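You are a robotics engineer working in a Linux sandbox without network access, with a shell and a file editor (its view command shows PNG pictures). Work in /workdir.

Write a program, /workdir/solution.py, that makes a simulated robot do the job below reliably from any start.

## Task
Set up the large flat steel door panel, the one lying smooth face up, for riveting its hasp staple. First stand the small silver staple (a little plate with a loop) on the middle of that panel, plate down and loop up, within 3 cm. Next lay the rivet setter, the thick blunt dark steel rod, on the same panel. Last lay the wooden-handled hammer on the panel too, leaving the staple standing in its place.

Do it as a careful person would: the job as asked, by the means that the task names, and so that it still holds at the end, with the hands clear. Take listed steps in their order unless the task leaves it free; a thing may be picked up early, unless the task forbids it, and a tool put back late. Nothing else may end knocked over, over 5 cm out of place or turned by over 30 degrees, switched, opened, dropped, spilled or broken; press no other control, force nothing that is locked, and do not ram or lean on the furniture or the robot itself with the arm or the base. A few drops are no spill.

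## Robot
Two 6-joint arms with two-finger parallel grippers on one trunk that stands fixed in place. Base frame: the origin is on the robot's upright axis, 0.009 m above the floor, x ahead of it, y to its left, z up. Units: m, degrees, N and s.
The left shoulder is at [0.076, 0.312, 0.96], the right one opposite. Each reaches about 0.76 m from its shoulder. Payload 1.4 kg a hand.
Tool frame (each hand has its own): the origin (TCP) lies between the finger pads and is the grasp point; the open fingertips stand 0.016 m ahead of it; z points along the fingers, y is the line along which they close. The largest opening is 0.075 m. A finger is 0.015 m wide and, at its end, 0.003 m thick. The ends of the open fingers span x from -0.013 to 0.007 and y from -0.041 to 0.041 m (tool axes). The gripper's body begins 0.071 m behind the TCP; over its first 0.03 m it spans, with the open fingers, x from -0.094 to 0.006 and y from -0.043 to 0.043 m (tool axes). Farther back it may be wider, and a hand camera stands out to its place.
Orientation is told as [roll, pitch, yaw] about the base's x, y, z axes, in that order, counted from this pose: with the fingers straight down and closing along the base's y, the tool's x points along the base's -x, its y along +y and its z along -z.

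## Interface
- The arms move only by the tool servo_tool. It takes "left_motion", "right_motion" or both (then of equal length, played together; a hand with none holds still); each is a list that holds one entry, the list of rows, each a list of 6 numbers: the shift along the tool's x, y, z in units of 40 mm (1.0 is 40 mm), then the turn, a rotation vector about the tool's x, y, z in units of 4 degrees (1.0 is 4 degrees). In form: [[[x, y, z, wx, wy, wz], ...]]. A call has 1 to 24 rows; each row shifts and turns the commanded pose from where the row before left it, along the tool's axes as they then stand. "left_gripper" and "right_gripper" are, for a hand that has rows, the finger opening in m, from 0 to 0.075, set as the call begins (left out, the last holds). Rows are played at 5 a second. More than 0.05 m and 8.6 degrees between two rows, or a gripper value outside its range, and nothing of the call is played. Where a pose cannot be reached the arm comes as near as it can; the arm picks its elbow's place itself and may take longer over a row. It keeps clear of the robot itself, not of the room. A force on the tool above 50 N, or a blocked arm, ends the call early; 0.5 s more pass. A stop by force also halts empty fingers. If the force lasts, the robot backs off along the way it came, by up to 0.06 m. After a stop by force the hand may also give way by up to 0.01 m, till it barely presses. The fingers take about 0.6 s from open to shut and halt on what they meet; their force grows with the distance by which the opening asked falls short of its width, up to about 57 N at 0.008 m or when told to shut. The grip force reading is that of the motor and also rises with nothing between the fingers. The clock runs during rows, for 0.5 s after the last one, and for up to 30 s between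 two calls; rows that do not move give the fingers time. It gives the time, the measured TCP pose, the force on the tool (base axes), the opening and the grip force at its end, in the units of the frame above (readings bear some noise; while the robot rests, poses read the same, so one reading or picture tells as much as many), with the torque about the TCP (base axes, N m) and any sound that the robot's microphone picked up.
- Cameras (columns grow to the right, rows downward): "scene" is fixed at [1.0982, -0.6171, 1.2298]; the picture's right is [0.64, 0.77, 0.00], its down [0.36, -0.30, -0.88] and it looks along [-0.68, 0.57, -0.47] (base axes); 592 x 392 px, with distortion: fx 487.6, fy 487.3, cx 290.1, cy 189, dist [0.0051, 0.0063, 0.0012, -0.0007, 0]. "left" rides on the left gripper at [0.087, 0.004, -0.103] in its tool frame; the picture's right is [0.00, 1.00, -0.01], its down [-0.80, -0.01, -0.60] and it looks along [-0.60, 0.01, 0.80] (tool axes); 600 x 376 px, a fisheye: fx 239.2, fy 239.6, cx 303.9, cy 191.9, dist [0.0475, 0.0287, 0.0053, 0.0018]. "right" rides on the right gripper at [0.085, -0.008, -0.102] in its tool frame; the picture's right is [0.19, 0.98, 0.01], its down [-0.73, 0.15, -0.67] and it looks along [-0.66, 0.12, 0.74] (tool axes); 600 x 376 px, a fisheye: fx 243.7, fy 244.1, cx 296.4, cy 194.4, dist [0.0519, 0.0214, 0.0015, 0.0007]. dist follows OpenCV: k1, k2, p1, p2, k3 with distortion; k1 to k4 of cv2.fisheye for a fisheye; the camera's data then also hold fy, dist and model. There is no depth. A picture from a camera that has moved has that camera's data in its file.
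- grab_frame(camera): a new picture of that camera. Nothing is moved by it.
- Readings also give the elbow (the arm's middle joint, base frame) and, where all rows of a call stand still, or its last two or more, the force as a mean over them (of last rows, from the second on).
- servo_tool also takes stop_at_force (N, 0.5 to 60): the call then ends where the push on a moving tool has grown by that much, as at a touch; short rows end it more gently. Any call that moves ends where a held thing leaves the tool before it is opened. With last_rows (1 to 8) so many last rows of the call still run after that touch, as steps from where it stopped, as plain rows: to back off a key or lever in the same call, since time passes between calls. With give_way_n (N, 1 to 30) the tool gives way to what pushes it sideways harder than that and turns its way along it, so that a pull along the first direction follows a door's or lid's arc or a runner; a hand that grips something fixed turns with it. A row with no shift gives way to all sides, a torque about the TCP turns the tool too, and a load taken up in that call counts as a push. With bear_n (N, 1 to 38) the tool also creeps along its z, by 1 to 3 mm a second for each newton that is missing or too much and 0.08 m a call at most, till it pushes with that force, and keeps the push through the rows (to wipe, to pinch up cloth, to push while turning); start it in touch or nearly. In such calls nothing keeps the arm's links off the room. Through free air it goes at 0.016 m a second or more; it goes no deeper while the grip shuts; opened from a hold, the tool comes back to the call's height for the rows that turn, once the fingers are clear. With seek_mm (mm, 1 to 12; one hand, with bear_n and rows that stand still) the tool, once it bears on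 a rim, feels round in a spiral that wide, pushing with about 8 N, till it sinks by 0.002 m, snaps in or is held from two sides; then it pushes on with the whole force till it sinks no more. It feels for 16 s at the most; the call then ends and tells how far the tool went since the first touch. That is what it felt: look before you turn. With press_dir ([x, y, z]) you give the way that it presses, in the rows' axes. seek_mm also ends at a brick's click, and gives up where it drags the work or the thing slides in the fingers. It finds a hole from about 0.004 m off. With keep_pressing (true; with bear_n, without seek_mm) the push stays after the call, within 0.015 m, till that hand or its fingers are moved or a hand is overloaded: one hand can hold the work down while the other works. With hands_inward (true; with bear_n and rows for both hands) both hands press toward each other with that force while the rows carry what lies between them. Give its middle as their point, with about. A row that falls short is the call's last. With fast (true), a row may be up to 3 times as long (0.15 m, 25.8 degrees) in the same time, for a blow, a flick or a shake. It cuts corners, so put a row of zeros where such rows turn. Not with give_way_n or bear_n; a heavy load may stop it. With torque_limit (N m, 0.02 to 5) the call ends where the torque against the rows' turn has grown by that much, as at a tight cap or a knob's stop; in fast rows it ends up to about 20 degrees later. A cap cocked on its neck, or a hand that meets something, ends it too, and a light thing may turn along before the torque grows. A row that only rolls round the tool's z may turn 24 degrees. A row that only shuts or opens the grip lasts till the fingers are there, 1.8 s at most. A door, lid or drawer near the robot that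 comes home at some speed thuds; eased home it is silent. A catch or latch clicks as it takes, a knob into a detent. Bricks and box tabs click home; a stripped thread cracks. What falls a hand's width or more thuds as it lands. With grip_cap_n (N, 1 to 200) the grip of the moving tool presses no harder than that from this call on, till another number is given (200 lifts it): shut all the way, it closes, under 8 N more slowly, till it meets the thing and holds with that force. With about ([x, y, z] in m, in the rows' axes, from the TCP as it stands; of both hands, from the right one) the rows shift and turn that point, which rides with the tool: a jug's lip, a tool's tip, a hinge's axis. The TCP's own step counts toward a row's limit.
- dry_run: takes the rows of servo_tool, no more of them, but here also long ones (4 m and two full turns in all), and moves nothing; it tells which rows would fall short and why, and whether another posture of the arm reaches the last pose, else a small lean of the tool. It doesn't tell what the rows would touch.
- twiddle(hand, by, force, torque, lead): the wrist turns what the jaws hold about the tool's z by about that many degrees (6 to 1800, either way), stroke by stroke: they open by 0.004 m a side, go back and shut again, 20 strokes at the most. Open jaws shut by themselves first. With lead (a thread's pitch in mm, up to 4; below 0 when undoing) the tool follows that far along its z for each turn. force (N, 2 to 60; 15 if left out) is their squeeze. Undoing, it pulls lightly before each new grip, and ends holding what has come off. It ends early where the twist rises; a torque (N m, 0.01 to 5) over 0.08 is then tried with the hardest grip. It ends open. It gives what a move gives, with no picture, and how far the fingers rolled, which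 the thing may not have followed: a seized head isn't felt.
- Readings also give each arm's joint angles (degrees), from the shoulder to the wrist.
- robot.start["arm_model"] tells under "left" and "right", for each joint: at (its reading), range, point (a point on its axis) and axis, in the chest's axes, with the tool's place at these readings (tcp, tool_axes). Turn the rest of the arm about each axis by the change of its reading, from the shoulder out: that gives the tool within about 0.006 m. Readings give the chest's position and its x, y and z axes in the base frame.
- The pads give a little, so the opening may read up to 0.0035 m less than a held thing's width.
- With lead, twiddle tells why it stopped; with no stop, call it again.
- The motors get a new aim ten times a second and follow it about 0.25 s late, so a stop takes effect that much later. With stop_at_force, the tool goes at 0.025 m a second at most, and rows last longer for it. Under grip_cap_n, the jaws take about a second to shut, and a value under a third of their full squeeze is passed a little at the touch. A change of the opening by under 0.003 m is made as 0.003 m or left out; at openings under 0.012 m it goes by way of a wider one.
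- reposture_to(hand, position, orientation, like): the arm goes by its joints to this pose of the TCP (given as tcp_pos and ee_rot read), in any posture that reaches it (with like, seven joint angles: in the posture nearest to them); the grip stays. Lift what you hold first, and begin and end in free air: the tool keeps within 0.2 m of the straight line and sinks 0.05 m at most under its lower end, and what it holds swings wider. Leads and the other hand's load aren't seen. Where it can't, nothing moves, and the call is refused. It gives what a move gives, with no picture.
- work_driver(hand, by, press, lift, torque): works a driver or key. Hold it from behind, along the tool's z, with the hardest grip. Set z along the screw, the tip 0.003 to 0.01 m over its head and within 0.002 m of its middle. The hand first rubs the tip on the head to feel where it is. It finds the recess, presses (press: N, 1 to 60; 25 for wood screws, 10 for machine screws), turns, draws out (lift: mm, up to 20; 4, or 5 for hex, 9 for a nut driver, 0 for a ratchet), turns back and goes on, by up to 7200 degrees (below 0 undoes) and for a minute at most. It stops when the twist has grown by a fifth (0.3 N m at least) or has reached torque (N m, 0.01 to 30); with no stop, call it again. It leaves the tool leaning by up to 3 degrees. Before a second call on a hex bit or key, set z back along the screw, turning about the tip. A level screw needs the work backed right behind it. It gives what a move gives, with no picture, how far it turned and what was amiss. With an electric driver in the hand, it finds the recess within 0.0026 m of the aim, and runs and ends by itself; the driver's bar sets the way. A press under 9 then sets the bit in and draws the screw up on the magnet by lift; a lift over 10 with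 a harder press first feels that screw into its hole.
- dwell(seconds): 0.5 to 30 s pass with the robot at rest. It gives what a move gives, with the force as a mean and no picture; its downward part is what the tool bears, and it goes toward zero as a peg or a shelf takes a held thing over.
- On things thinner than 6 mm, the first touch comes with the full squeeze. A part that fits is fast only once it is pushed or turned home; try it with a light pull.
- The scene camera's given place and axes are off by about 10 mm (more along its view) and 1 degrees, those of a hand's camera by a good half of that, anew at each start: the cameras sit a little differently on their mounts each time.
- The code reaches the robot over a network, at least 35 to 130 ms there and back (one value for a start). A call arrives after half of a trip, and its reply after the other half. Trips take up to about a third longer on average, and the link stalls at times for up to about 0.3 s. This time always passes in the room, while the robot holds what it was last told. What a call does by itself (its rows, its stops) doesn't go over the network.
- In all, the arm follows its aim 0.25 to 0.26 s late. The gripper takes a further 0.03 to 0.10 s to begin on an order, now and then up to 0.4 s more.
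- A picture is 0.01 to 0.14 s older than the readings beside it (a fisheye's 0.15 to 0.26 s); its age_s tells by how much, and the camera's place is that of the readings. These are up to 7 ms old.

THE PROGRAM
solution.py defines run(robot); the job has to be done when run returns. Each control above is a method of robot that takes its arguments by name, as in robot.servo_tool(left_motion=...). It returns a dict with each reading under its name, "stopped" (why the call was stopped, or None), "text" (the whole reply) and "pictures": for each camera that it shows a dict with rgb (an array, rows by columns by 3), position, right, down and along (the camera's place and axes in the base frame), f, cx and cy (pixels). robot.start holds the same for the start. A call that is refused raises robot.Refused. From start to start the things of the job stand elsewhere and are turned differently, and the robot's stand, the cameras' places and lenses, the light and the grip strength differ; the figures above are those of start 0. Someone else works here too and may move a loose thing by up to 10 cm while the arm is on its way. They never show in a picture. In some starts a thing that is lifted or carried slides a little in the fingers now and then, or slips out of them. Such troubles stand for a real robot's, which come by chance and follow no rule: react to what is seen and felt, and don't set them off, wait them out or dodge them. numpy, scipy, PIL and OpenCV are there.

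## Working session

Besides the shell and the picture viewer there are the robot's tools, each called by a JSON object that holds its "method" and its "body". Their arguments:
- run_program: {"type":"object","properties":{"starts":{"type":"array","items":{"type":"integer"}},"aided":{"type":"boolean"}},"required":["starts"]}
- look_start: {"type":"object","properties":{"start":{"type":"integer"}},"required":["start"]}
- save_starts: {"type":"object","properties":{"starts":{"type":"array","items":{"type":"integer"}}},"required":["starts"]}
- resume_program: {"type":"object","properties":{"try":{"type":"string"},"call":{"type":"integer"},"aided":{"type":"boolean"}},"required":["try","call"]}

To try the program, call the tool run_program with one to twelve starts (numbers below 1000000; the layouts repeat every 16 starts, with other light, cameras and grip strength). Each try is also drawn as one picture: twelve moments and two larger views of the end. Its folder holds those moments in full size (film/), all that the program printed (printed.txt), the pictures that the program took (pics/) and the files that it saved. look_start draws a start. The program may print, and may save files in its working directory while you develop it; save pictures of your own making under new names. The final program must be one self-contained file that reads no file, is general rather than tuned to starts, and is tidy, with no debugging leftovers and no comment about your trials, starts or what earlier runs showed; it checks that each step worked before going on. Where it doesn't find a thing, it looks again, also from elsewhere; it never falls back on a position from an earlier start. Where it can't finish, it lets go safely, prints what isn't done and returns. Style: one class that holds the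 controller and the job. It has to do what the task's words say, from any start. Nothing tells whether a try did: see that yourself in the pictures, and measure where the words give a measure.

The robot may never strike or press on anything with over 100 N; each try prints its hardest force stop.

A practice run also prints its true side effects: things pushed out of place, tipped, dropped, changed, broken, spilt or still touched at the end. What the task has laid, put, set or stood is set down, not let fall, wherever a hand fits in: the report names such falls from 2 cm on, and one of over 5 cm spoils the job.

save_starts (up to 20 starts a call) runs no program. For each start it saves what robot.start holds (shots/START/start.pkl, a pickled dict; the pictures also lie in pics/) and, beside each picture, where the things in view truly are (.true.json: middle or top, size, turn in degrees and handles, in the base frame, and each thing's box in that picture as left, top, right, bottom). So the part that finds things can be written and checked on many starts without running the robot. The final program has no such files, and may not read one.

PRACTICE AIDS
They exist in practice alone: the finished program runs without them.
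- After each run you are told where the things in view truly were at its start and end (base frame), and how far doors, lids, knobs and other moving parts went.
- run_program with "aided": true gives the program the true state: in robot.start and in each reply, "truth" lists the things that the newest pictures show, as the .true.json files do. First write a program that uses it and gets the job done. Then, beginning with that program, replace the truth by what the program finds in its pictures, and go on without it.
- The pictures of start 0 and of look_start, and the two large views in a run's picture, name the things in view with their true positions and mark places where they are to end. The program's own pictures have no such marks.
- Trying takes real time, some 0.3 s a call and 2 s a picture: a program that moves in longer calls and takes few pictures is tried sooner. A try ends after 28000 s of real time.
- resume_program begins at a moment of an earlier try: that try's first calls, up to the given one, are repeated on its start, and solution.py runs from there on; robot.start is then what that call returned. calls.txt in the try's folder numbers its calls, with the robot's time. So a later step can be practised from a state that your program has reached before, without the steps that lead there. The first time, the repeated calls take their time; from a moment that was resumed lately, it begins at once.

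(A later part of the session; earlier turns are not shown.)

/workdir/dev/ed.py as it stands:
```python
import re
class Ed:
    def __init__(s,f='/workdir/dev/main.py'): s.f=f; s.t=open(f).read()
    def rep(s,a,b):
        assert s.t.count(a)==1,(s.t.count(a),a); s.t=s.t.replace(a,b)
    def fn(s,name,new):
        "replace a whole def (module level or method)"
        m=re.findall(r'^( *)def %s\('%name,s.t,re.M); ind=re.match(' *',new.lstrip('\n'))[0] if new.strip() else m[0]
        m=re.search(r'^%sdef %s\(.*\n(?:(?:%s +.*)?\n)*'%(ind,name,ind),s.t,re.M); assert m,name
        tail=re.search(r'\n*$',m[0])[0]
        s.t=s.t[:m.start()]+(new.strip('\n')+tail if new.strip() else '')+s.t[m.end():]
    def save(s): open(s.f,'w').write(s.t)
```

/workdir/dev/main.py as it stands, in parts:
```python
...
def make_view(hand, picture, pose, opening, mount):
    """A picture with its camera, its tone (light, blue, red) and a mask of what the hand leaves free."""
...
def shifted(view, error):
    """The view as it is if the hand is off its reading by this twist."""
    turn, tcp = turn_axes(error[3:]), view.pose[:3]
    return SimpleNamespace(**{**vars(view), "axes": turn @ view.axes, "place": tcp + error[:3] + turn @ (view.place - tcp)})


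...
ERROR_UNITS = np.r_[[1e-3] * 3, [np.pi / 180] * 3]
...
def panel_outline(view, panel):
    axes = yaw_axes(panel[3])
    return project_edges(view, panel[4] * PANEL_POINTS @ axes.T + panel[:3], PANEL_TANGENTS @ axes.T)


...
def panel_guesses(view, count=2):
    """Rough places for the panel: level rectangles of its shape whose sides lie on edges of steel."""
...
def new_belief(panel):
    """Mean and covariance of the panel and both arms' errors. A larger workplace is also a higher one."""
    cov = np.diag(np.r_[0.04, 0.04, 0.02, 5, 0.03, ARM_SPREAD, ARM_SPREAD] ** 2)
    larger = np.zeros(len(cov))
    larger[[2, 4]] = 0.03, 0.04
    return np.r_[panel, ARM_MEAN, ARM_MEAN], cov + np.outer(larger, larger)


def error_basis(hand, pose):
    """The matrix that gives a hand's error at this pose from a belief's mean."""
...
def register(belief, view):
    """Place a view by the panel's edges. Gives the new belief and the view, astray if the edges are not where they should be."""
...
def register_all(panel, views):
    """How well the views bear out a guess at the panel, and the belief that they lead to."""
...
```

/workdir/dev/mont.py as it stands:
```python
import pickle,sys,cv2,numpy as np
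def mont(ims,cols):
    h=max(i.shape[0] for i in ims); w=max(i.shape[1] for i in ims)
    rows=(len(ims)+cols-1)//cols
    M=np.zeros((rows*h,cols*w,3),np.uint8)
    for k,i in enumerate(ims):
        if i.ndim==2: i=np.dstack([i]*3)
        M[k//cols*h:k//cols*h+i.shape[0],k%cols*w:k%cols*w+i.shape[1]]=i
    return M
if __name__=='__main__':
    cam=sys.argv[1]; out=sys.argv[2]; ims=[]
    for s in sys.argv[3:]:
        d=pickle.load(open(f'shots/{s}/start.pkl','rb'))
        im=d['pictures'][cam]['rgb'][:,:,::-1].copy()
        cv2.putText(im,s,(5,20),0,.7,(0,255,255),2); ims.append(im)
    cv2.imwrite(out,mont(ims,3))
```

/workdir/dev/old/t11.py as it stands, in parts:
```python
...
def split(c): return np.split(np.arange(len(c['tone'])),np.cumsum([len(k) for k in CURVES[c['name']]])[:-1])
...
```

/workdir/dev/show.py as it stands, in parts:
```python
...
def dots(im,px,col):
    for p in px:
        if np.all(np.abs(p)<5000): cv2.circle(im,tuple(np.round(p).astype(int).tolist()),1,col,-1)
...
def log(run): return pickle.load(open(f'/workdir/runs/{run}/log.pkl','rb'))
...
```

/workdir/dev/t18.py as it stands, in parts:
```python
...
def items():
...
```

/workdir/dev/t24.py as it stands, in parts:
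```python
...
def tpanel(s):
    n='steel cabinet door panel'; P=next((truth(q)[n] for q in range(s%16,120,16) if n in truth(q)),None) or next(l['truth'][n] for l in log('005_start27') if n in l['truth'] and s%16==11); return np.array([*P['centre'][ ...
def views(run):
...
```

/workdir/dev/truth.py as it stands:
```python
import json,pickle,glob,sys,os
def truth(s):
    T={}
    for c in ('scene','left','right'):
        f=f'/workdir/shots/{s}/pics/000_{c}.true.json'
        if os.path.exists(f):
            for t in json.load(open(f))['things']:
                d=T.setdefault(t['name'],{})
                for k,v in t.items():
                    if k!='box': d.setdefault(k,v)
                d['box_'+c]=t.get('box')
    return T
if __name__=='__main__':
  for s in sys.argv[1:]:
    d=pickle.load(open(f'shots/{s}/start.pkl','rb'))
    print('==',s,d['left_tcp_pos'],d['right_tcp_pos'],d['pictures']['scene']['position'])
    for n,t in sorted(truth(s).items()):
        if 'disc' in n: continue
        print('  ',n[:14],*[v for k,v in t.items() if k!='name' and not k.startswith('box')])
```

```bash
cd /workdir/dev; python3 - <<'EOF'
from ed import Ed
e=Ed()
e.rep("ARM_MEAN = np.r_[[0] * 6, [0] * 5, [0.8, 0.6, 3.3, 11], [0, 0, -3.3, 0, 0, 0]]","ARM_MEAN = np.r_[[2, 0, -1, 0, -0.6, 0], [0.3, 0, 0.4, 0, 0], [0.9, 0.6, 3.3, 11], [0, 0, -3.3, 0, 0, 0]]")
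e.rep("ARM_SPREAD = np.r_[[8, 5, 3, 0.3, 0.6, 0.8], [1, 1.2, 2.5, 2, 2.8], [0.6, 0.8, 3, 9],","ARM_SPREAD = np.r_[[8, 5, 3, 0.3, 0.6, 0.8], [1, 1.2, 2.7, 2.2, 3], [0.6, 0.8, 3, 8],")
e.save()
EOF
cat > t32.py <<'EOF'
import glob,sys,importlib.util,time
from show import log
from t24 import tpanel
import numpy as np
def load(f):
    sp=importlib.util.spec_from_file_location('m',f); m=importlib.util.module_from_spec(sp); sp.loader.exec_module(m); return m
np.set_printoptions(suppress=True,precision=1,linewidth=200)
M=load(sys.argv[1]); last={}
fo=M.fit_outline
def spy(*a):
    f=fo(*a); last['f']=f; return f
M.fit_outline=spy
for run in sorted(glob.glob('../runs/02[02]_*')+glob.glob('../runs/015_*')):
    run=run.split('/')[-1]; L=log(run); s=int(run.split('start')[1])
    mount={l['cam']:l['mount'] for l in L if 'mount' in l}; p0=next(l['placed'][2] for l in L if 'placed' in l)
    V=[M.make_view(l['cam'],l['pic'],l['pose'],l['opening'],mount[l['cam']]) for l in L]; views=V[:4]
    trials=[M.register_all(g,views[i:]+views[:i]) for i in range(-4,0) for g in M.panel_guesses(views[i])]
    _,(mean,_)=max(trials,key=lambda t:t[0]); total,b=M.register_all(mean[:5],views); good=sum(t[0]>.85*total for t in trials)
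    e0=(b[0][:5]-tpanel(s))*[1e3,1e3,1e3,1,1e3]; R=[]; I=[]
    for l,v in list(zip(L,V))[4:]:
        pre=M.error_basis(v.hand,v.pose)@b[0]; b,pv=M.register(b,v); f=last['f']
        if f.seen>=45 and v.place[2]-b[0][2]>.06:
            R.append(f.match); I.append((f.params[5:]-pre)/M.ERROR_UNITS)
    R=np.array(R); print(run,'total %.0f good %d'%(total,good),e0[[0,1,2,4]],((b[0][:5]-tpanel(s))*1e3)[[0,1,2,4]],'n',len(R),'low',(R<.72).sum(),'min %.2f mean %.3f'%(R.min(),R.mean()),'innov',np.sqrt((np.array(I)**2).mean(0))[:3],flush=True)
EOF
export OMP_NUM_THREADS=1; (timeout 570 python3 t32.py main.py > t32a.txt 2>&1 &  timeout 570 python3 t32.py old/main_v4.py > t32b.txt 2>&1; wait); cat t32a.txt; echo; cat t32b.txt
```

```text
015_start212 total 343 good 8 [-2.8 -8.4  0.   5.8] [ 5.2 -5.7 -4.5 18. ] n 21 low 2 min 0.39 mean 0.797 innov [2.  2.3 2.5]
015_start215 total 344 good 6 [ 8.2 -7.8  1.8 11.3] [10.2 -7.4 -0.4  5.6] n 20 low 0 min 0.73 mean 0.862 innov [0.9 1.  1.2]
015_start219 total 336 good 5 [-3.2 -0.8 -0.6 17. ] [-2.2 -0.7  0.7 13.4] n 19 low 0 min 0.74 mean 0.838 innov [0.9 0.9 1.4]
015_start220 total 327 good 5 [2.2 0.4 1.8 6.9] [ 4.4  0.7 -0.2  8.3] n 20 low 0 min 0.73 mean 0.866 innov [0.9 0.7 1.7]
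015_start221 total 326 good 4 [-3.3 -0.7 -0.4 11.4] [-1.9  1.9 -1.9  8.5] n 18 low 0 min 0.74 mean 0.840 innov [2.5 1.5 2.7]
015_start222 total 339 good 6 [ 0.6  0.5 -0.7  7.3] [-0.3  2.6  1.5  1.9] n 17 low 0 min 0.74 mean 0.874 innov [0.7 0.8 0.7]
015_start223 total 344 good 5 [-5.4 -5.7 -0.8 11.1] [ 3.5 -2.5 -7.9 28.5] n 22 low 1 min 0.64 mean 0.834 innov [1.8 1.  2.2]
020_start224 total 372 good 7 [-1.7  3.4  3.1  3.5] [1.1 2.3 0.3 3.7] n 19 low 0 min 0.80 mean 0.883 innov [0.4 0.9 1. ]
020_start225 total 337 good 5 [ 2.6 -3.3  0.1 14.4] [ 2.2 -2.   0.7  7.3] n 20 low 0 min 0.74 mean 0.866 innov [0.7 1.1 0.7]
020_start226 total 334 good 5 [ 1.4  0.1  1.2 11.3] [3.2 0.3 1.5 7.4] n 13 low 0 min 0.80 mean 0.874 innov [0.5 0.8 1. ]
020_start227 total 322 good 4 [-2.8 -0.2  2.  -2. ] [-1.   0.4  1.4  3.7] n 17 low 0 min 0.82 mean 0.870 innov [0.4 0.8 0.6]
020_start228 total 349 good 7 [-1.7 -9.6 -1.2 12.1] [-0.4 -6.8 -1.5 11. ] n 23 low 1 min 0.63 mean 0.815 innov [2.5 2.3 1.2]
020_start229 total 367 good 5 [ 5.8 -7.2  1.2 16.7] [ 5.7 -5.6 -1.   9.7] n 19 low 0 min 0.75 mean 0.859 innov [0.6 0.7 1.2]
020_start230 total 318 good 4 [-3.2  1.9  4.3 22.4] [-3.4  4.3  1.7 14.6] n 37 low 4 min 0.65 mean 0.813 innov [1.1 1.3 1.3]
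020_start231 total 362 good 5 [ 8.5 -6.4  0.3 13. ] [ 9.1 -7.3 -0.6  1.9] n 15 low 0 min 0.77 mean 0.870 innov [0.8 1.5 1.2]
020_start232 total 300 good 5 [-0.3 -5.4 -1.3 13.2] [-0.1 -6.7  0.8 11.1] n 17 low 0 min 0.79 mean 0.864 innov [0.7 0.8 0.6]
020_start233 total 296 good 4 [-1.6 -3.6  1.9  0.5] [ 1.1 -3.7  0.8  3.6] n 15 low 0 min 0.77 mean 0.861 innov [0.3 0.8 1.1]
020_start234 total 263 good 5 [-0.5  1.8  2.2  6.5] [-0.3  2.   2.5  3.1] n 16 low 0 min 0.83 mean 0.863 innov [0.4 0.9 0.6]
020_start235 total 307 good 4 [-3.8  0.5  0.1 14.8] [-3.6 -0.   0.6  8.2] n 17 low 0 min 0.75 mean 0.856 innov [0.7 0.8 1. ]
022_start212 total 343 good 8 [-2.8 -8.4  0.1  5.7] [ 4.5 -6.4 -1.  18.6] n 20 low 3 min 0.35 mean 0.795 innov [2.1 2.7 2.4]
022_start227 total 322 good 4 [-2.8 -0.2  2.  -2. ] [ 0.4  0.3 -0.7  5.7] n 19 low 0 min 0.80 mean 0.880 innov [0.3 1.  0.6]
022_start228 total 346 good 6 [ -2.1 -10.   -1.1  11.3] [ 2.9 -7.  -1.4 17.3] n 19 low 2 min 0.31 mean 0.777 innov [1.9 2.3 1.3]
022_start230 total 315 good 4 [-3.6  2.1  4.7 20.1] [-2.   2.   0.1 12.9] n 38 low 3 min 0.65 mean 0.804 innov [1.  1.1 1.3]

015_start212 total 341 good 7 [ 3.   3.  -0.6  4.1] [ 0.5 -5.8 -1.9 16.9] n 21 low 3 min 0.56 mean 0.802 innov [2.7 3.7 1.9]
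015_start215 total 343 good 6 [ 7.3 -0.2 -9.3 25.6] [ 2.1 -2.  -1.5  1.7] n 20 low 1 min 0.71 mean 0.862 innov [1.  1.5 0.8]
015_start219 total 337 good 4 [ 0.9 -0.8  1.   3.9] [-5.5 -0.8  1.7  8.6] n 19 low 0 min 0.75 mean 0.843 innov [1.1 1.9 1.4]
015_start220 total 328 good 5 [ 3.3 -1.9 -5.2 14.4] [-2.7 -0.4 -2.4  9.3] n 20 low 0 min 0.75 mean 0.871 innov [1.4 1.5 1.2]
015_start221 total 325 good 4 [ 1.2 -1.9  0.1  6.2] [-5.   0.1  1.   4.4] n 18 low 0 min 0.80 mean 0.852 innov [2.3 1.8 1.3]
015_start222 total 341 good 6 [ 3.  -2.5 -4.6 11.4] [-3.   0.9 -2.9  9.8] n 17 low 0 min 0.73 mean 0.870 innov [0.9 1.4 1. ]
015_start223 total 341 good 5 [-1.  -5.9  3.3 -4.1] [-0.1  0.1  0.3 20.1] n 22 low 1 min 0.70 mean 0.841 innov [3.2 2.4 1.9]
020_start224 total 374 good 8 [ 4.7  0.6 -4.  11.2] [ 0.7  0.  -1.7  5.2] n 19 low 0 min 0.80 mean 0.886 innov [0.7 1.2 0.8]
020_start225 total 338 good 5 [ 4.6 -3.6 -4.1 14.6] [-0.9 -0.6 -1.3  8.9] n 20 low 0 min 0.74 mean 0.867 innov [0.8 2.8 0.8]
020_start226 total 335 good 5 [ 4.  -1.6 -4.4 15.5] [-1.5 -1.1 -2.6 13.7] n 13 low 0 min 0.80 mean 0.877 innov [0.7 1.5 1.1]
020_start227 total 323 good 4 [ 1.8  0.1 -2.7  6.7] [-1.1  0.7 -1.2  5.5] n 18 low 0 min 0.81 mean 0.871 innov [0.7 1.3 1.1]
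020_start228 total 350 good 6 [ 3.9  2.7 -2.2  8.3] [-2.5 -0.  -0.7 11.2] n 23 low 0 min 0.72 mean 0.828 innov [2.1 4.  2.3]
020_start229 total 368 good 5 [ 5.2 -1.6 -5.5 18.8] [ 0.7 -1.2 -1.3  4.8] n 19 low 0 min 0.74 mean 0.858 innov [0.6 1.2 1.1]
020_start230 total 320 good 2 [ 5.9 -2.9  1.8 13.5] [-6.1  1.3  3.8  4.5] n 37 low 4 min 0.65 mean 0.819 innov [1.4 1.9 1.8]
020_start231 total 363 good 5 [  7.8  -0.3 -10.   27.1] [ 2.5 -1.9 -1.1  1.8] n 15 low 0 min 0.76 mean 0.877 innov [1.3 1.6 1. ]
020_start232 total 300 good 4 [ 1.1  3.1 -0.4  5.4] [-3.4 -1.7  0.7  9.7] n 17 low 0 min 0.76 mean 0.858 innov [1.3 1.7 1.7]
020_start233 total 297 good 4 [ 2.6  0.9 -3.1 10.1] [-0.4 -1.5 -1.9  6.5] n 15 low 0 min 0.75 mean 0.856 innov [1.1 1.3 0.7]
020_start234 total 264 good 5 [ 1.3 -1.8  0.1  0.6] [-3.  -0.3  0.9  4.9] n 16 low 0 min 0.83 mean 0.860 innov [0.8 1.8 1.1]
020_start235 total 307 good 4 [ 1.4 -1.6  1.8  3.7] [-3.9 -0.8  1.   9.2] n 18 low 0 min 0.74 mean 0.856 innov [0.9 1.8 1. ]
022_start212 total 341 good 7 [ 3.   3.  -0.6  4.1] [ 3.  -5.  -0.3 11.6] n 21 low 2 min 0.63 mean 0.814 innov [2.8 2.9 2.2]
022_start227 total 323 good 4 [ 1.8  0.1 -2.7  6.7] [-1.1  1.2 -0.8  4. ] n 19 low 0 min 0.79 mean 0.881 innov [1.  1.2 0.9]
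022_start228 total 347 good 5 [ 3.9  2.5 -2.4  8.6] [-3.   0.1  0.6  8.2] n 20 low 2 min 0.65 mean 0.817 innov [3.  3.9 2.8]
022_start230 total 320 good 4 [ 5.5 -2.9  2.5 12. ] [-7.5 -0.   4.5  3.4] n 38 low 4 min 0.66 mean 0.806 innov [1.7 2.8 1.7]
```

```bash
cd /workdir/dev; cat > t33.py <<'EOF'
import glob,sys
from show import log
import main as M
from main import *
np.set_printoptions(suppress=True,precision=1,linewidth=220)
last={}
fo=M.fit_outline
def spy(*a):
    f=fo(*a); last['f']=f; return f
M.fit_outline=spy
for run in sys.argv[1:]:
    L=log(run); print(run)
    mount={l['cam']:l['mount'] for l in L if 'mount' in l}; p0=next(l['placed'][2] for l in L if 'placed' in l); print({h:m*1e3 for h,m in mount.items()})
    b=new_belief(p0)
    for i,l in enumerate(L):
        v=make_view(l['cam'],l['pic'],l['pose'],l['opening'],mount[l['cam']])
        pre=error_basis(v.hand,v.pose)@b[0]; x0=np.r_[b[0][:5],pre]; b,pv=register(b,v); f=last['f']
        g=fo(lambda p: panel_outline(shifted(v,p[5:]),p[:5]),panel_edges,v,x0,np.diag(np.r_[1e-4,1e-4,1e-4,.03,.001,np.array([8,8,8,1.5,1.5,1.5])*ERROR_UNITS]**2),300)
        if f.seen>=30: print(i,l['cam'][0],l['tag'].ljust(10),v.pose*[100,100,100,1,1,1],'seen',f.seen,'m %.2f'%f.match,(f.params[5:]-pre)/ERROR_UNITS,'free %.2f'%g.match,(g.params[5:]-pre)/ERROR_UNITS)
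    print(b[0][5:].reshape(2,-1))
EOF
OMP_NUM_THREADS=1 python3 t33.py 022_start228 015_start223
```

```text
022_start228
{'right': array([-0.8, 10.3,  1.2]), 'left': array([-3.4, -1.5, -0.5])}
0 l P          [ 32.   14.1 104.6   0.2 -14.1  -0.2] seen 155 m 0.88 [  7.3 -10.5   5.3  -3.3  -2.4  -0.2] free 0.87 [ 0.2 -1.2  3.8 -3.1 -2.1 -2.2]
1 r P          [ 32.1 -14.1 104.9  -0.2 -14.5  -0.2] seen 154 m 0.85 [ -4.  -16.   -6.4  -4.2   3.8   0.2] free 0.84 [ 18.7 -19.8  -1.2  -4.7   3.6   2.8]
2 l P          [ 44.1  14.7 105.2  -0.4 -23.    0.2] seen 102 m 0.90 [-1.6 -2.1 -0.8 -0.2 -0.3  0.5] free 0.92 [-0.8 -1.8 -2.6 -0.2 -0.6 -0.3]
3 r P          [ 43.9 -14.7 105.1   0.5 -23.1   0. ] seen 112 m 0.85 [-2.9  0.2  3.4 -0.1 -0.1  0.1] free 0.86 [-0.8  3.4  3.4 -0.3 -0.1  0.4]
4 r S          [ 41.5 -38.3  97.3   0.3  -6.6  -1. ] seen 133 m 0.90 [ 0.8  0.2  0.3  0.  -0.3  0. ] free 0.90 [ 1.  -1.9 -0.1 -0.  -0.3  0. ]
5 l S          [41.6 40.8 96.4  0.6  1.1  2.5] seen 161 m 0.85 [ 1.9  0.5 -1.7  0.4 -0.4 -0.1] free 0.86 [-0.5  5.1 -1.8  0.4 -0.6  0. ]
6 r S          [ 51.7 -31.1  98.3   1.6 -13.3  -2. ] seen 82 m 0.80 [ 0.4 -6.1  0.3  0.1  0.   0.4] free 0.90 [-7.8 -6.6  1.4  0.1 -0.1 -0.3]
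7 l S          [46.3 31.4 98.8  1.3 -7.4  1.2] seen 134 m 0.87 [ 0.  -0.2  0.1  0.1 -0.  -0. ] free 0.88 [-0.4 -0.5  0.6  0.2 -0.1  0. ]
8 r ha_close0  [ 58.1 -31.1  85.9   2.4 -13.7  -6.2] seen 39 m 0.78 [-1.  -0.2 -7.3 -0.   0.2 -0. ] free 0.86 [-4.  -0.6 -5.1  0.3  0.6 -0.2]
9 r rehearse   [ 54.7 -12.1  86.4  12.4 -44.6 -47.1] seen 51 m 0.78 [ 0.8 -0.2  2.1  0.  -0.3 -0. ] free 0.80 [-1.2  2.1  2.  -0.2 -0.4 -0. ]
10 l se_close0  [51.9 31.7 84.8  1.6  1.3  4.4] seen 56 m 0.51 [ 0.7 -1.2  1.   0.2  0.   0.4] free 0.90 [ 1.5  5.6 -2.5  0.2 -0.2  0.6]
11 l rehearse   [51.3 16.6 85.4  1.8 -3.9 -7.9] seen 84 m 0.82 [ 1.3  1.5 -1.1  0.2  0.   0.3] free 0.84 [ 0.7  2.1 -2.1  0.2 -0.   0.6]
12 l st_close0  [37.5 35.9 83.8  2.1  3.9 14.3] seen 79 m 0.82 [-2.8 -0.6 -2.5  0.1  0.1 -0.1] free 0.83 [-3.  -0.1 -1.3 -0.1  0.2 -0.1]
13 l rehearse   [ 49.2   1.   86.6   1.5 -12.6 -32.6] seen 87 m 0.31 [ 0.5  1.6 -0.6  0.6  0.  -0.1] free 0.83 [12.3  9.5 -2.7 -0.2  0.   1.5]
14 l st_close0  [38.1 35.9 83.9  2.2  3.6 14.7] seen 79 m 0.82 [-0.4 -0.2 -0.5  0.   0.1 -0. ] free 0.80 [-0.3 -0.2 -0.7  0.   0.1 -0. ]
15 l st_hover   [ 34.9  36.8  81.2   2.6 -12.9  53.7] seen 37 m 0.92 [-1.  -1.4 -0.9  0.1  0.2 -0.1] free 0.95 [-0.7 -1.  -1.6  0.1  0.3 -0.2]
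16 l st_close0  [ 46.6   0.7  89.5   1.3 -12.4 -33.7] seen 90 m 0.83 [ 3.2  1.8 -0.6 -0.1 -0.   0.3] free 0.85 [ 3.7  4.  -1.2 -0.3 -0.   0.6]
17 l se_close0  [51.7 31.4 84.9  1.9  1.   4.7] seen 54 m 0.84 [ 1.3  2.3 -0.7  0.1 -0.1  0.2] free 0.90 [ 1.5  3.  -1.8  0.2 -0.3  0.4]
18 l se_hover   [48.7 32.2 80.   1.2 -3.3 -1.7] seen 56 m 0.88 [-0.9 -1.5 -0.7  0.1  0.1 -0.1] free 0.92 [-1.  -2.5 -1.   0.   0.1 -0.2]
19 l se_close0  [ 50.7  15.7  87.9   1.7  -5.3 -14.6] seen 110 m 0.83 [-0.2  0.7 -0.4  0.1  0.1  0.1] free 0.85 [-0.3  0.4  0.3  0.3  0.2  0.3]
20 r ha_close0  [ 59.2 -31.6  86.1   2.2 -16.2  -6.3] seen 39 m 0.73 [-0.6 -1.8 -5.4 -0.1  0.2  0. ] free 0.86 [-3.7 -2.9 -6.3  0.2  0.6 -0.4]
21 r ha_hover   [ 55.4 -32.8  84.5   5.7 -48.6 -11.7] seen 39 m 0.84 [ 1.5 -1.4 -0.3 -0.2 -0.2  0.2] free 0.87 [ 0.3 -2.1 -2.5 -0.1 -0.3  0.2]
22 r ha_close0  [ 58.6 -32.3  86.4   2.1 -16.2  -7.3] seen 40 m 0.76 [-0.4 -1.5 -4.2 -0.1  0.2 -0. ] free 0.86 [-2.7 -2.3 -4.8  0.1  0.5 -0.4]
23 r ha_hover   [ 54.1 -32.9  84.4   5.2 -48.5  -8.8] seen 44 m 0.85 [ 0.8 -1.  -0.4 -0.1 -0.2  0.1] free 0.88 [-0.1 -1.4 -2.7 -0.  -0.4  0.3]
24 r ha_close0  [ 59.2 -31.4  87.    2.2 -18.4  -6.4] seen 41 m 0.77 [-0.5 -1.6 -4.4 -0.1  0.2  0.1] free 0.88 [-2.9 -2.5 -4.9  0.1  0.4 -0.3]
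25 r ha_hover   [ 52.1 -32.2  85.4   4.9 -49.  -10.3] seen 47 m 0.83 [ 1.2 -1.7 -0.4 -0.1 -0.3  0.2] free 0.88 [ 0.  -2.2 -3.1  0.  -0.4  0.4]
26 r ha_close0  [ 57.8 -13.1  90.8   2.3 -22.4  12.7] seen 67 m 0.72 [-5.5 -3.8 -3.   0.4  0.6  0.1] free 0.87 [-9.7 -4.6  0.1  0.3  1.  -0.1]
27 r st_close0  [ 47.4   1.3  89.2   2.2 -17.7  32.2] seen 102 m 0.76 [-1.7 -1.5  2.  -0.1  0.1 -0.3] free 0.79 [-1.3  0.   3.4 -0.4  0.4 -0.5]
28 l se_close0  [ 50.8  14.6  88.9   1.4  -5.  -16.3] seen 108 m 0.79 [ 2.8  1.8 -0.4  0.  -0.1  0.4] free 0.82 [ 4.4  2.1 -0.4  0.   0.2  0.5]
29 r ha_close0  [ 57.9 -11.8  91.4   2.6 -24.9  14.3] seen 68 m 0.80 [-1.5 -4.6  1.3  0.1  0.2 -0. ] free 0.89 [-3.6 -4.8  2.3  0.   0.4 -0.4]
[[-7.8  4.5 -1.   0.4 -0.4  0.1 -0.6  0.3 -3.7 -2.3  2.   1.2  0.3  3.5 15.7 -0.1  1.2 -4.1 -0.   0.2 -0. ]
 [12.  -4.4 -1.2 -0.6 -0.  -0.7  0.8 -1.2  5.7 -1.3 -1.7  0.6  0.6  5.4  9.8  0.9  1.8 -5.  -0.6  0.1 -0.1]]
015_start223
{'left': array([-0.3,  3.6,  9.4]), 'right': array([ 5.1, -2.4, -6.2])}
0 l P          [ 31.7  14.2 105.1   0.2 -14.7  -0.3] seen 149 m 0.91 [-7.4  5.9 -4.7  1.4  2.6  1.2] free 0.91 [ 0.2 13.5 -3.   1.4  2.6  3.6]
1 r P          [ 31.9 -13.9 104.6  -0.4 -14.1  -0.1] seen 133 m 0.88 [-5.6 -6.4  0.4 -1.9 -0.7  2. ] free 0.88 [-18.  -10.2  -0.2  -1.9  -0.7   0.9]
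2 l P          [ 43.7  14.8 105.2  -0.3 -23.2   0.2] seen 108 m 0.90 [-6.2 -1.8  1.1 -0.3  0.2  1.5] free 0.91 [-1.5 -6.   0.7 -0.2  0.1 -0.2]
3 r P          [ 43.6 -14.9 105.1   0.3 -23.   -0.2] seen 113 m 0.89 [-1.9  1.7  1.2  0.1 -0.1 -0.3] free 0.89 [ 0.5  2.   0.4  0.1 -0.2  0.1]
4 l S          [ 44.2  40.6 104.    1.8 -14.3  -3.6] seen 124 m 0.86 [-1.8 -0.   1.2 -0.2  0.1 -0.1] free 0.87 [-2.7 -4.7 -2.5 -0.2 -0.2  0. ]
5 r S          [ 38.9 -40.7 106.1   1.7 -15.3  -3.8] seen 125 m 0.89 [ 2.8 -1.1 -2.3  0.1 -0.2 -0.1] free 0.90 [ 3.  -7.  -4.   0.3 -0.3  0. ]
6 l S          [ 50.7  32.5 105.6   1.  -22.8  -3.9] seen 73 m 0.88 [-2.1  0.1 -1.6  0.1  0.3 -0.2] free 0.90 [-6.3 -2.8 -2.   0.2  0.2 -0.1]
7 r S          [ 45.4 -31.7 107.3   2.2 -20.5  -3.2] seen 108 m 0.86 [ 0.5 -0.6  0.1  0.  -0.1 -0.1] free 0.87 [ 0.2 -1.2 -0.   0.1 -0.1 -0.1]
8 r ha_close0  [ 57.5 -37.4  95.9   2.4 -24.2 -12.6] seen 41 m 0.87 [ 0.  -0.1  1.1  0.  -0.1  0. ] free 0.90 [ 0.1 -1.1 -0.5  0.2 -0.2  0.1]
9 l se_close0  [ 57.2  35.4  92.6  -0.1 -17.    3.5] seen 41 m 0.81 [ -0.5  -1.9 -13.3   0.3   0.4  -0.2] free 0.91 [-5.3 -5.6 -5.4  0.   0.7 -0.7]
10 r st_high0   [ 33.1 -20.3  99.2   1.5  -0.5  13.6] seen 113 m 0.84 [-0.3 -1.   0.8 -0.1  0.1 -0.3] free 0.84 [ 1.7 -2.2 -0.3  0.   0.4 -0.2]
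12 l S          [ 41.9  15.7 103.8  -1.8 -12.8  -3.3] seen 142 m 0.89 [ 0.5  1.6  1.1 -0.  -0.1  0.1] free 0.89 [ 0.9  1.9  0.2 -0.1 -0.1  0.2]
13 r S          [ 37.8 -15.7 105.8   2.5 -12.2  -3.2] seen 155 m 0.87 [ 0.3 -0.1  0.3 -0.1 -0.  -0.1] free 0.87 [-0.3  1.6  2.2 -0.3  0.1 -0.2]
14 r S          [ 44.1 -15.4 107.3   3.2 -20.1  -3.8] seen 117 m 0.86 [-0.2  1.4  0.1  0.  -0.   0.1] free 0.87 [-0.4  2.9  1.6 -0.2  0.   0. ]
15 l S          [ 47.4  15.4 105.8  -1.5 -22.3  -2.9] seen 98 m 0.85 [-1.1 -1.8 -1.9  0.   0.1 -0.1] free 0.87 [-2.2 -2.3 -2.3  0.1  0.  -0.1]
16 l st_close0  [41.6 39.2 90.1 -0.4 -4.5 13.2] seen 57 m 0.84 [-0.6 -0.5 -0.7  0.   0.1 -0.1] free 0.84 [-0.4 -0.9  0.5 -0.   0.2 -0.2]
17 l rehearse   [ 54.6   0.9  93.8   1.1 -29.2 -34.3] seen 85 m 0.81 [-4.8 -0.3 -8.   0.3  0.3 -0. ] free 0.84 [-11.8  -3.2  -0.8   0.4   0.1  -0.5]
18 l st_close0  [41.4 41.4 90.  -0.2 -5.1 14.5] seen 55 m 0.87 [-0.1  0.  -0.2 -0.   0.   0. ] free 0.89 [-0.  -0.2 -1.1 -0.2  0.   0. ]
19 l st_hover   [ 38.5  41.5  88.1   5.8 -26.7 -28.7] seen 112 m 0.64 [-1.6 -0.4 -1.1 -0.  -0.2  0.4] free 0.57 [34.6 12.3 -0.1  0.3  0.3 -0. ]
20 l st_close0  [ 51.    2.2  97.8   0.8 -28.7 -35.2] seen 96 m 0.81 [ 4.7 -0.5  2.3  0.  -0.4 -0.1] free 0.85 [ 5.2 -1.  -0.2 -0.  -0.7  0.1]
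21 l se_close0  [ 57.7  35.9  93.7   0.3 -21.5   3. ] seen 45 m 0.84 [-1.2 -1.9 -2.8  0.2  0.2 -0.4] free 0.92 [-2.7 -3.2 -2.5  0.   0.3 -0.6]
22 l se_hover   [ 57.6  36.8  88.3   1.5 -16.2  -8.7] seen 51 m 0.84 [-0.5 -1.2 -2.1  0.2  0.2 -0.3] free 0.91 [-2.1 -2.2 -1.4  0.1  0.2 -0.5]
23 l se_close0  [ 54.7  18.3  96.    0.4 -20.2 -16.4] seen 75 m 0.86 [-0.7  0.7 -0.2  0.1 -0.  -0. ] free 0.89 [-3.  -0.   0.1  0.2 -0.3  0.2]
24 r ha_close0  [ 58.  -38.   95.8   2.8 -24.5 -14.1] seen 39 m 0.82 [ 1.2 -2.5  1.2 -0.  -0.2 -0. ] free 0.87 [ 1.3 -4.4 -1.3  0.2 -0.4 -0.2]
25 r ha_hover   [ 61.2 -41.1  88.3   1.9 -38.7  16.5] seen 66 m 0.83 [ 0.3  0.1 -1.5  0.2 -0.  -0.2] free 0.88 [ 1.5 -2.5 -3.6  0.2  0.  -0.5]
26 r ha_close0  [ 56.2 -17.9  98.8   2.5 -27.4   7.5] seen 66 m 0.81 [ 0.7  1.8  0.4 -0.1 -0.1  0. ] free 0.84 [ 3.3  1.5 -0.9 -0.1 -0.2  0.3]
27 l st_close0  [ 51.3   2.2  98.6   0.7 -27.5 -34.7] seen 94 m 0.82 [-1.7 -0.7  0.1  0.1 -0.  -0.2] free 0.85 [-2.6 -1.8  0.1  0.2 -0.2 -0.2]
28 l se_close0  [ 54.5  18.1  96.1   0.3 -20.5 -16.9] seen 76 m 0.75 [-0.7 -0.7  0.1  0.  -0.  -0.1] free 0.77 [-2.4 -1.1  0.1  0.  -0.3 -0.1]
29 r ha_close0  [ 56.2 -18.7 100.1   3.3 -29.    7. ] seen 65 m 0.81 [ 1.3 -0.9  1.4 -0.1 -0.2 -0. ] free 0.82 [ 2.6 -1.1  0.9 -0.1 -0.2  0. ]
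[[ 4.1  6.8 -0.8 -0.3 -0.6 -0.5  2.  -1.6  4.1  1.2 -3.9  1.6  0.7  6.1  9.2 -0.4 -0.7 -4.3 -0.  -0.3 -0. ]
 [-0.1 -6.8 -1.1  0.1 -1.1  0.6  1.1  0.3 -0.6 -1.  -3.   1.   0.6  0.2 16.4  0.6 -0.7 -3.3  0.2  0.   0. ]]
```

```bash
cd /workdir/dev; cat show.py; python3 - <<'EOF'
from truth import truth
import numpy as np
n='steel cabinet door panel'
for s in range(16):
    P=next((truth(q)[n] for q in range(s,120,16) if n in truth(q)),None)
    if P: print(s,P['centre'],P['size'],P['yaw'],P['foot_top_z'],round(P['size'][1]/P['size'][0],4))
EOF
```

```text
# show.py RUN i j k ... -> dev/a.png : logged pictures with the fitted outlines
import sys,pickle; sys.path.insert(0,'/workdir/dev')
from main import *
from mont import mont
def lview(l):
    v=make_view(l['cam'],l['pic'],l['pose'],l['opening'],l.get('mount',np.zeros(3)))
    if 'placed' in l: v.place,v.axes,v.panel=l['placed']
    return v
def dots(im,px,col):
    for p in px:
        if np.all(np.abs(p)<5000): cv2.circle(im,tuple(np.round(p).astype(int).tolist()),1,col,-1)
def draw(l,text,marks=True):
    im=l['pic']['rgb'][:,:,::-1].astype(np.uint8).copy()
    if 'placed' in l and marks:
        v=lview(l); dots(im,panel_outline(v,v.panel)[0][::2],(0,255,0))
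        for n,o,y,L in l.get('things',[]):
            dots(im,to_pixels(v,np.vstack([silhouette(c*v.panel[4],y if np.ndim(y) else yaw_axes(y),v.place-o)[0] for p in MODELS[n].parts[:2 if n=='hammer' else 1] for c in p[0]])[::2]+o),{'staple':(0,0,255),'setter':(255,0,255),'hammer':(255,255,0)}[n])
    cv2.putText(im,text,(5,20),0,.6,(0,255,255),1); return im
def log(run): return pickle.load(open(f'/workdir/runs/{run}/log.pkl','rb'))
if __name__=='__main__':
    ims=[]
    for a in sys.argv[1:]:
        if '_' in a: run=a; L=log(a)
        else: ims.append(draw(L[int(a)],f"{run} {a} {L[int(a)]['tag']}"))
    cv2.imwrite('/workdir/dev/a.png',mont(ims,2 if len(ims)<5 else 3))
0 [0.539, 0.013, 0.728] [0.491, 0.294, 0.03] -90.0 [0.713, 0.743] 0.5988
1 [0.539, 0.014, 0.763] [0.502, 0.301, 0.031] -86.0 [0.748, 0.778] 0.5996
2 [0.501, 0.069, 0.763] [0.505, 0.302, 0.031] -86.0 [0.748, 0.778] 0.598
3 [0.485, 0.043, 0.771] [0.515, 0.308, 0.031] -86.0 [0.755, 0.787] 0.5981
4 [0.495, 0.003, 0.756] [0.503, 0.301, 0.031] -83.0 [0.741, 0.772] 0.5984
5 [0.532, -0.075, 0.814] [0.547, 0.327, 0.033] -102.0 [0.798, 0.831] 0.5978
6 [0.652, -0.042, 0.843] [0.555, 0.332, 0.034] -85.0 [0.826, 0.86] 0.5982
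7 [0.528, 0.039, 0.777] [0.515, 0.308, 0.031] -84.0 [0.761, 0.792] 0.5981
8 [0.486, -0.08, 0.869] [0.572, 0.342, 0.035] -98.0 [0.851, 0.886] 0.5979
9 [0.483, -0.075, 0.834] [0.554, 0.331, 0.034] -97.0 [0.817, 0.851] 0.5975
10 [0.551, 0.007, 0.85] [0.56, 0.335, 0.034] 4.0 [0.833, 0.867] 0.5982
11 [0.51, -0.021, 0.836] [0.552, 0.33, 0.034] -88.0 [0.819, 0.852] 0.5978
12 [0.51, 0.038, 0.773] [0.509, 0.305, 0.031] -87.0 [0.758, 0.789] 0.5992
13 [0.524, 0.047, 0.751] [0.498, 0.298, 0.03] -85.0 [0.735, 0.766] 0.5984
14 [0.47, 0.025, 0.751] [0.494, 0.296, 0.03] -87.0 [0.735, 0.766] 0.5992
15 [0.548, 0.001, 0.822] [0.549, 0.329, 0.033] -86.0 [0.805, 0.838] 0.5993
```

```bash
cd /workdir/dev; python3 show.py 022_start228 0 1 8 10 13 26
```

```text
(no output)
```

View /workdir/dev/a.png

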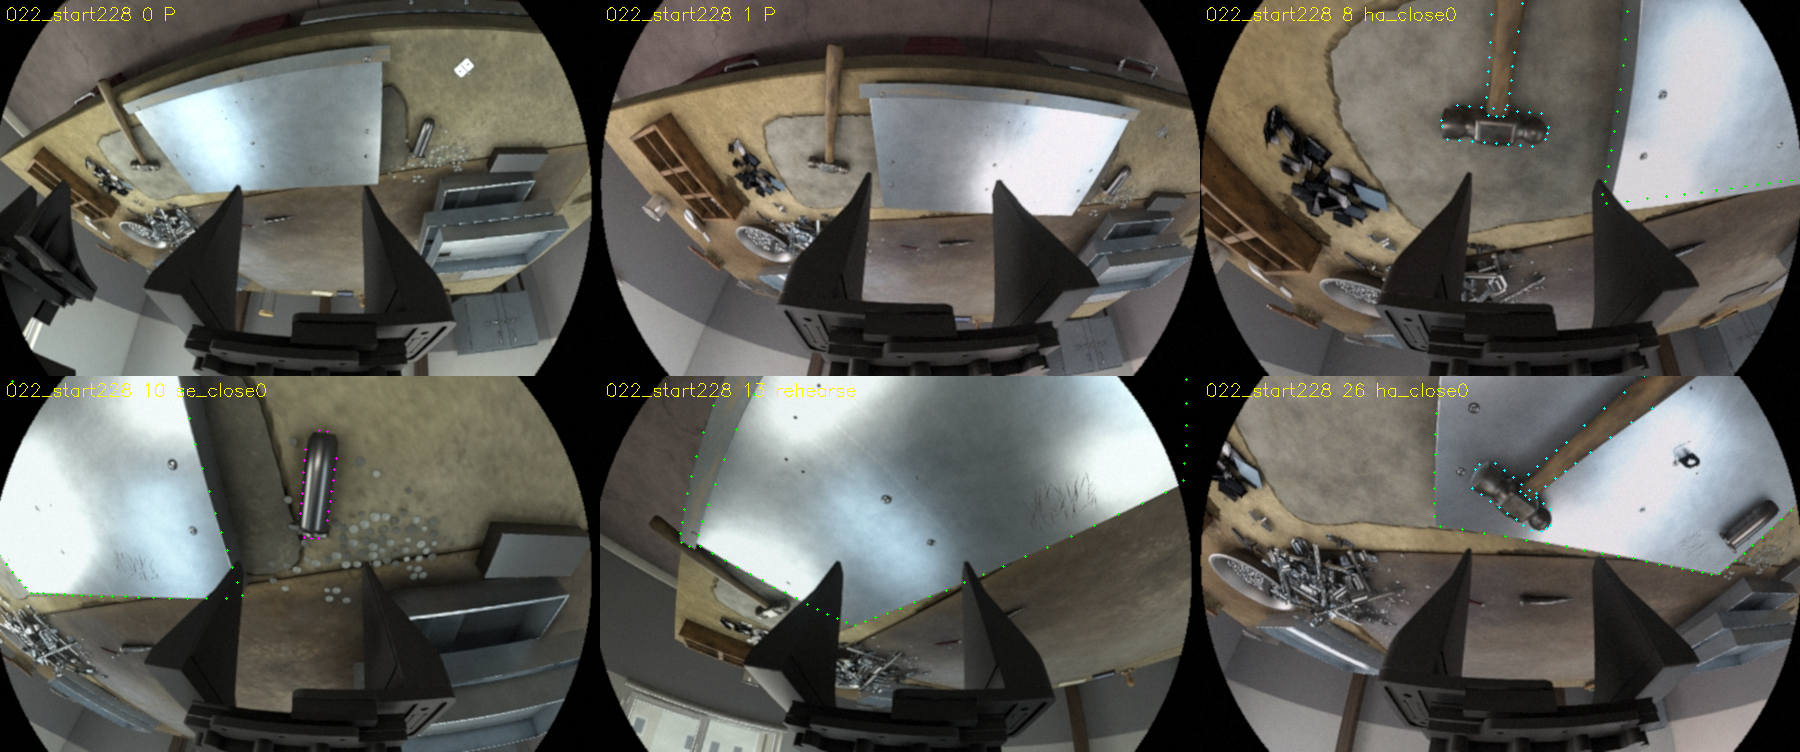

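```bash
cd /workdir/dev; cat > t34.py <<'EOF'
# replay a run with the current main.py and draw views: t34.py RUN i j ..
import glob,sys
from show import *
run=sys.argv[1]; want=list(map(int,sys.argv[2:])); L=log(run); ims=[]
mount={l['cam']:l['mount'] for l in L if 'mount' in l}; b=new_belief(next(l['placed'][2] for l in L if 'placed' in l))
for i,l in enumerate(L[:max(want)+1]):
    b,v=register(b,make_view(l['cam'],l['pic'],l['pose'],l['opening'],mount[l['cam']]))
    if i in want:
        im=cv2.resize(l['pic']['rgb'][:,:,::-1].astype(np.uint8),None,fx=1.6,fy=1.6,interpolation=cv2.INTER_CUBIC); P=b[0][:5]
        dots(im,(panel_outline(v,P)[0]+.5)*1.6-.5,(0,255,0)); dots(im,(panel_outline(v,P-[0,0,.027*P[4],0,0])[0][:92:2]+.5)*1.6-.5,(0,0,255))
        cv2.putText(im,f'{i} gain {v.gain:.0f}',(5,20),0,.6,(0,255,255),1); ims.append(im)
cv2.imwrite('a.png',np.vstack([np.hstack(ims[i:i+2]) for i in range(0,len(ims),2)]))
EOF
OMP_NUM_THREADS=1 python3 t34.py 022_start228 4 5 6 7 8 9
```

```text
(no output)
```

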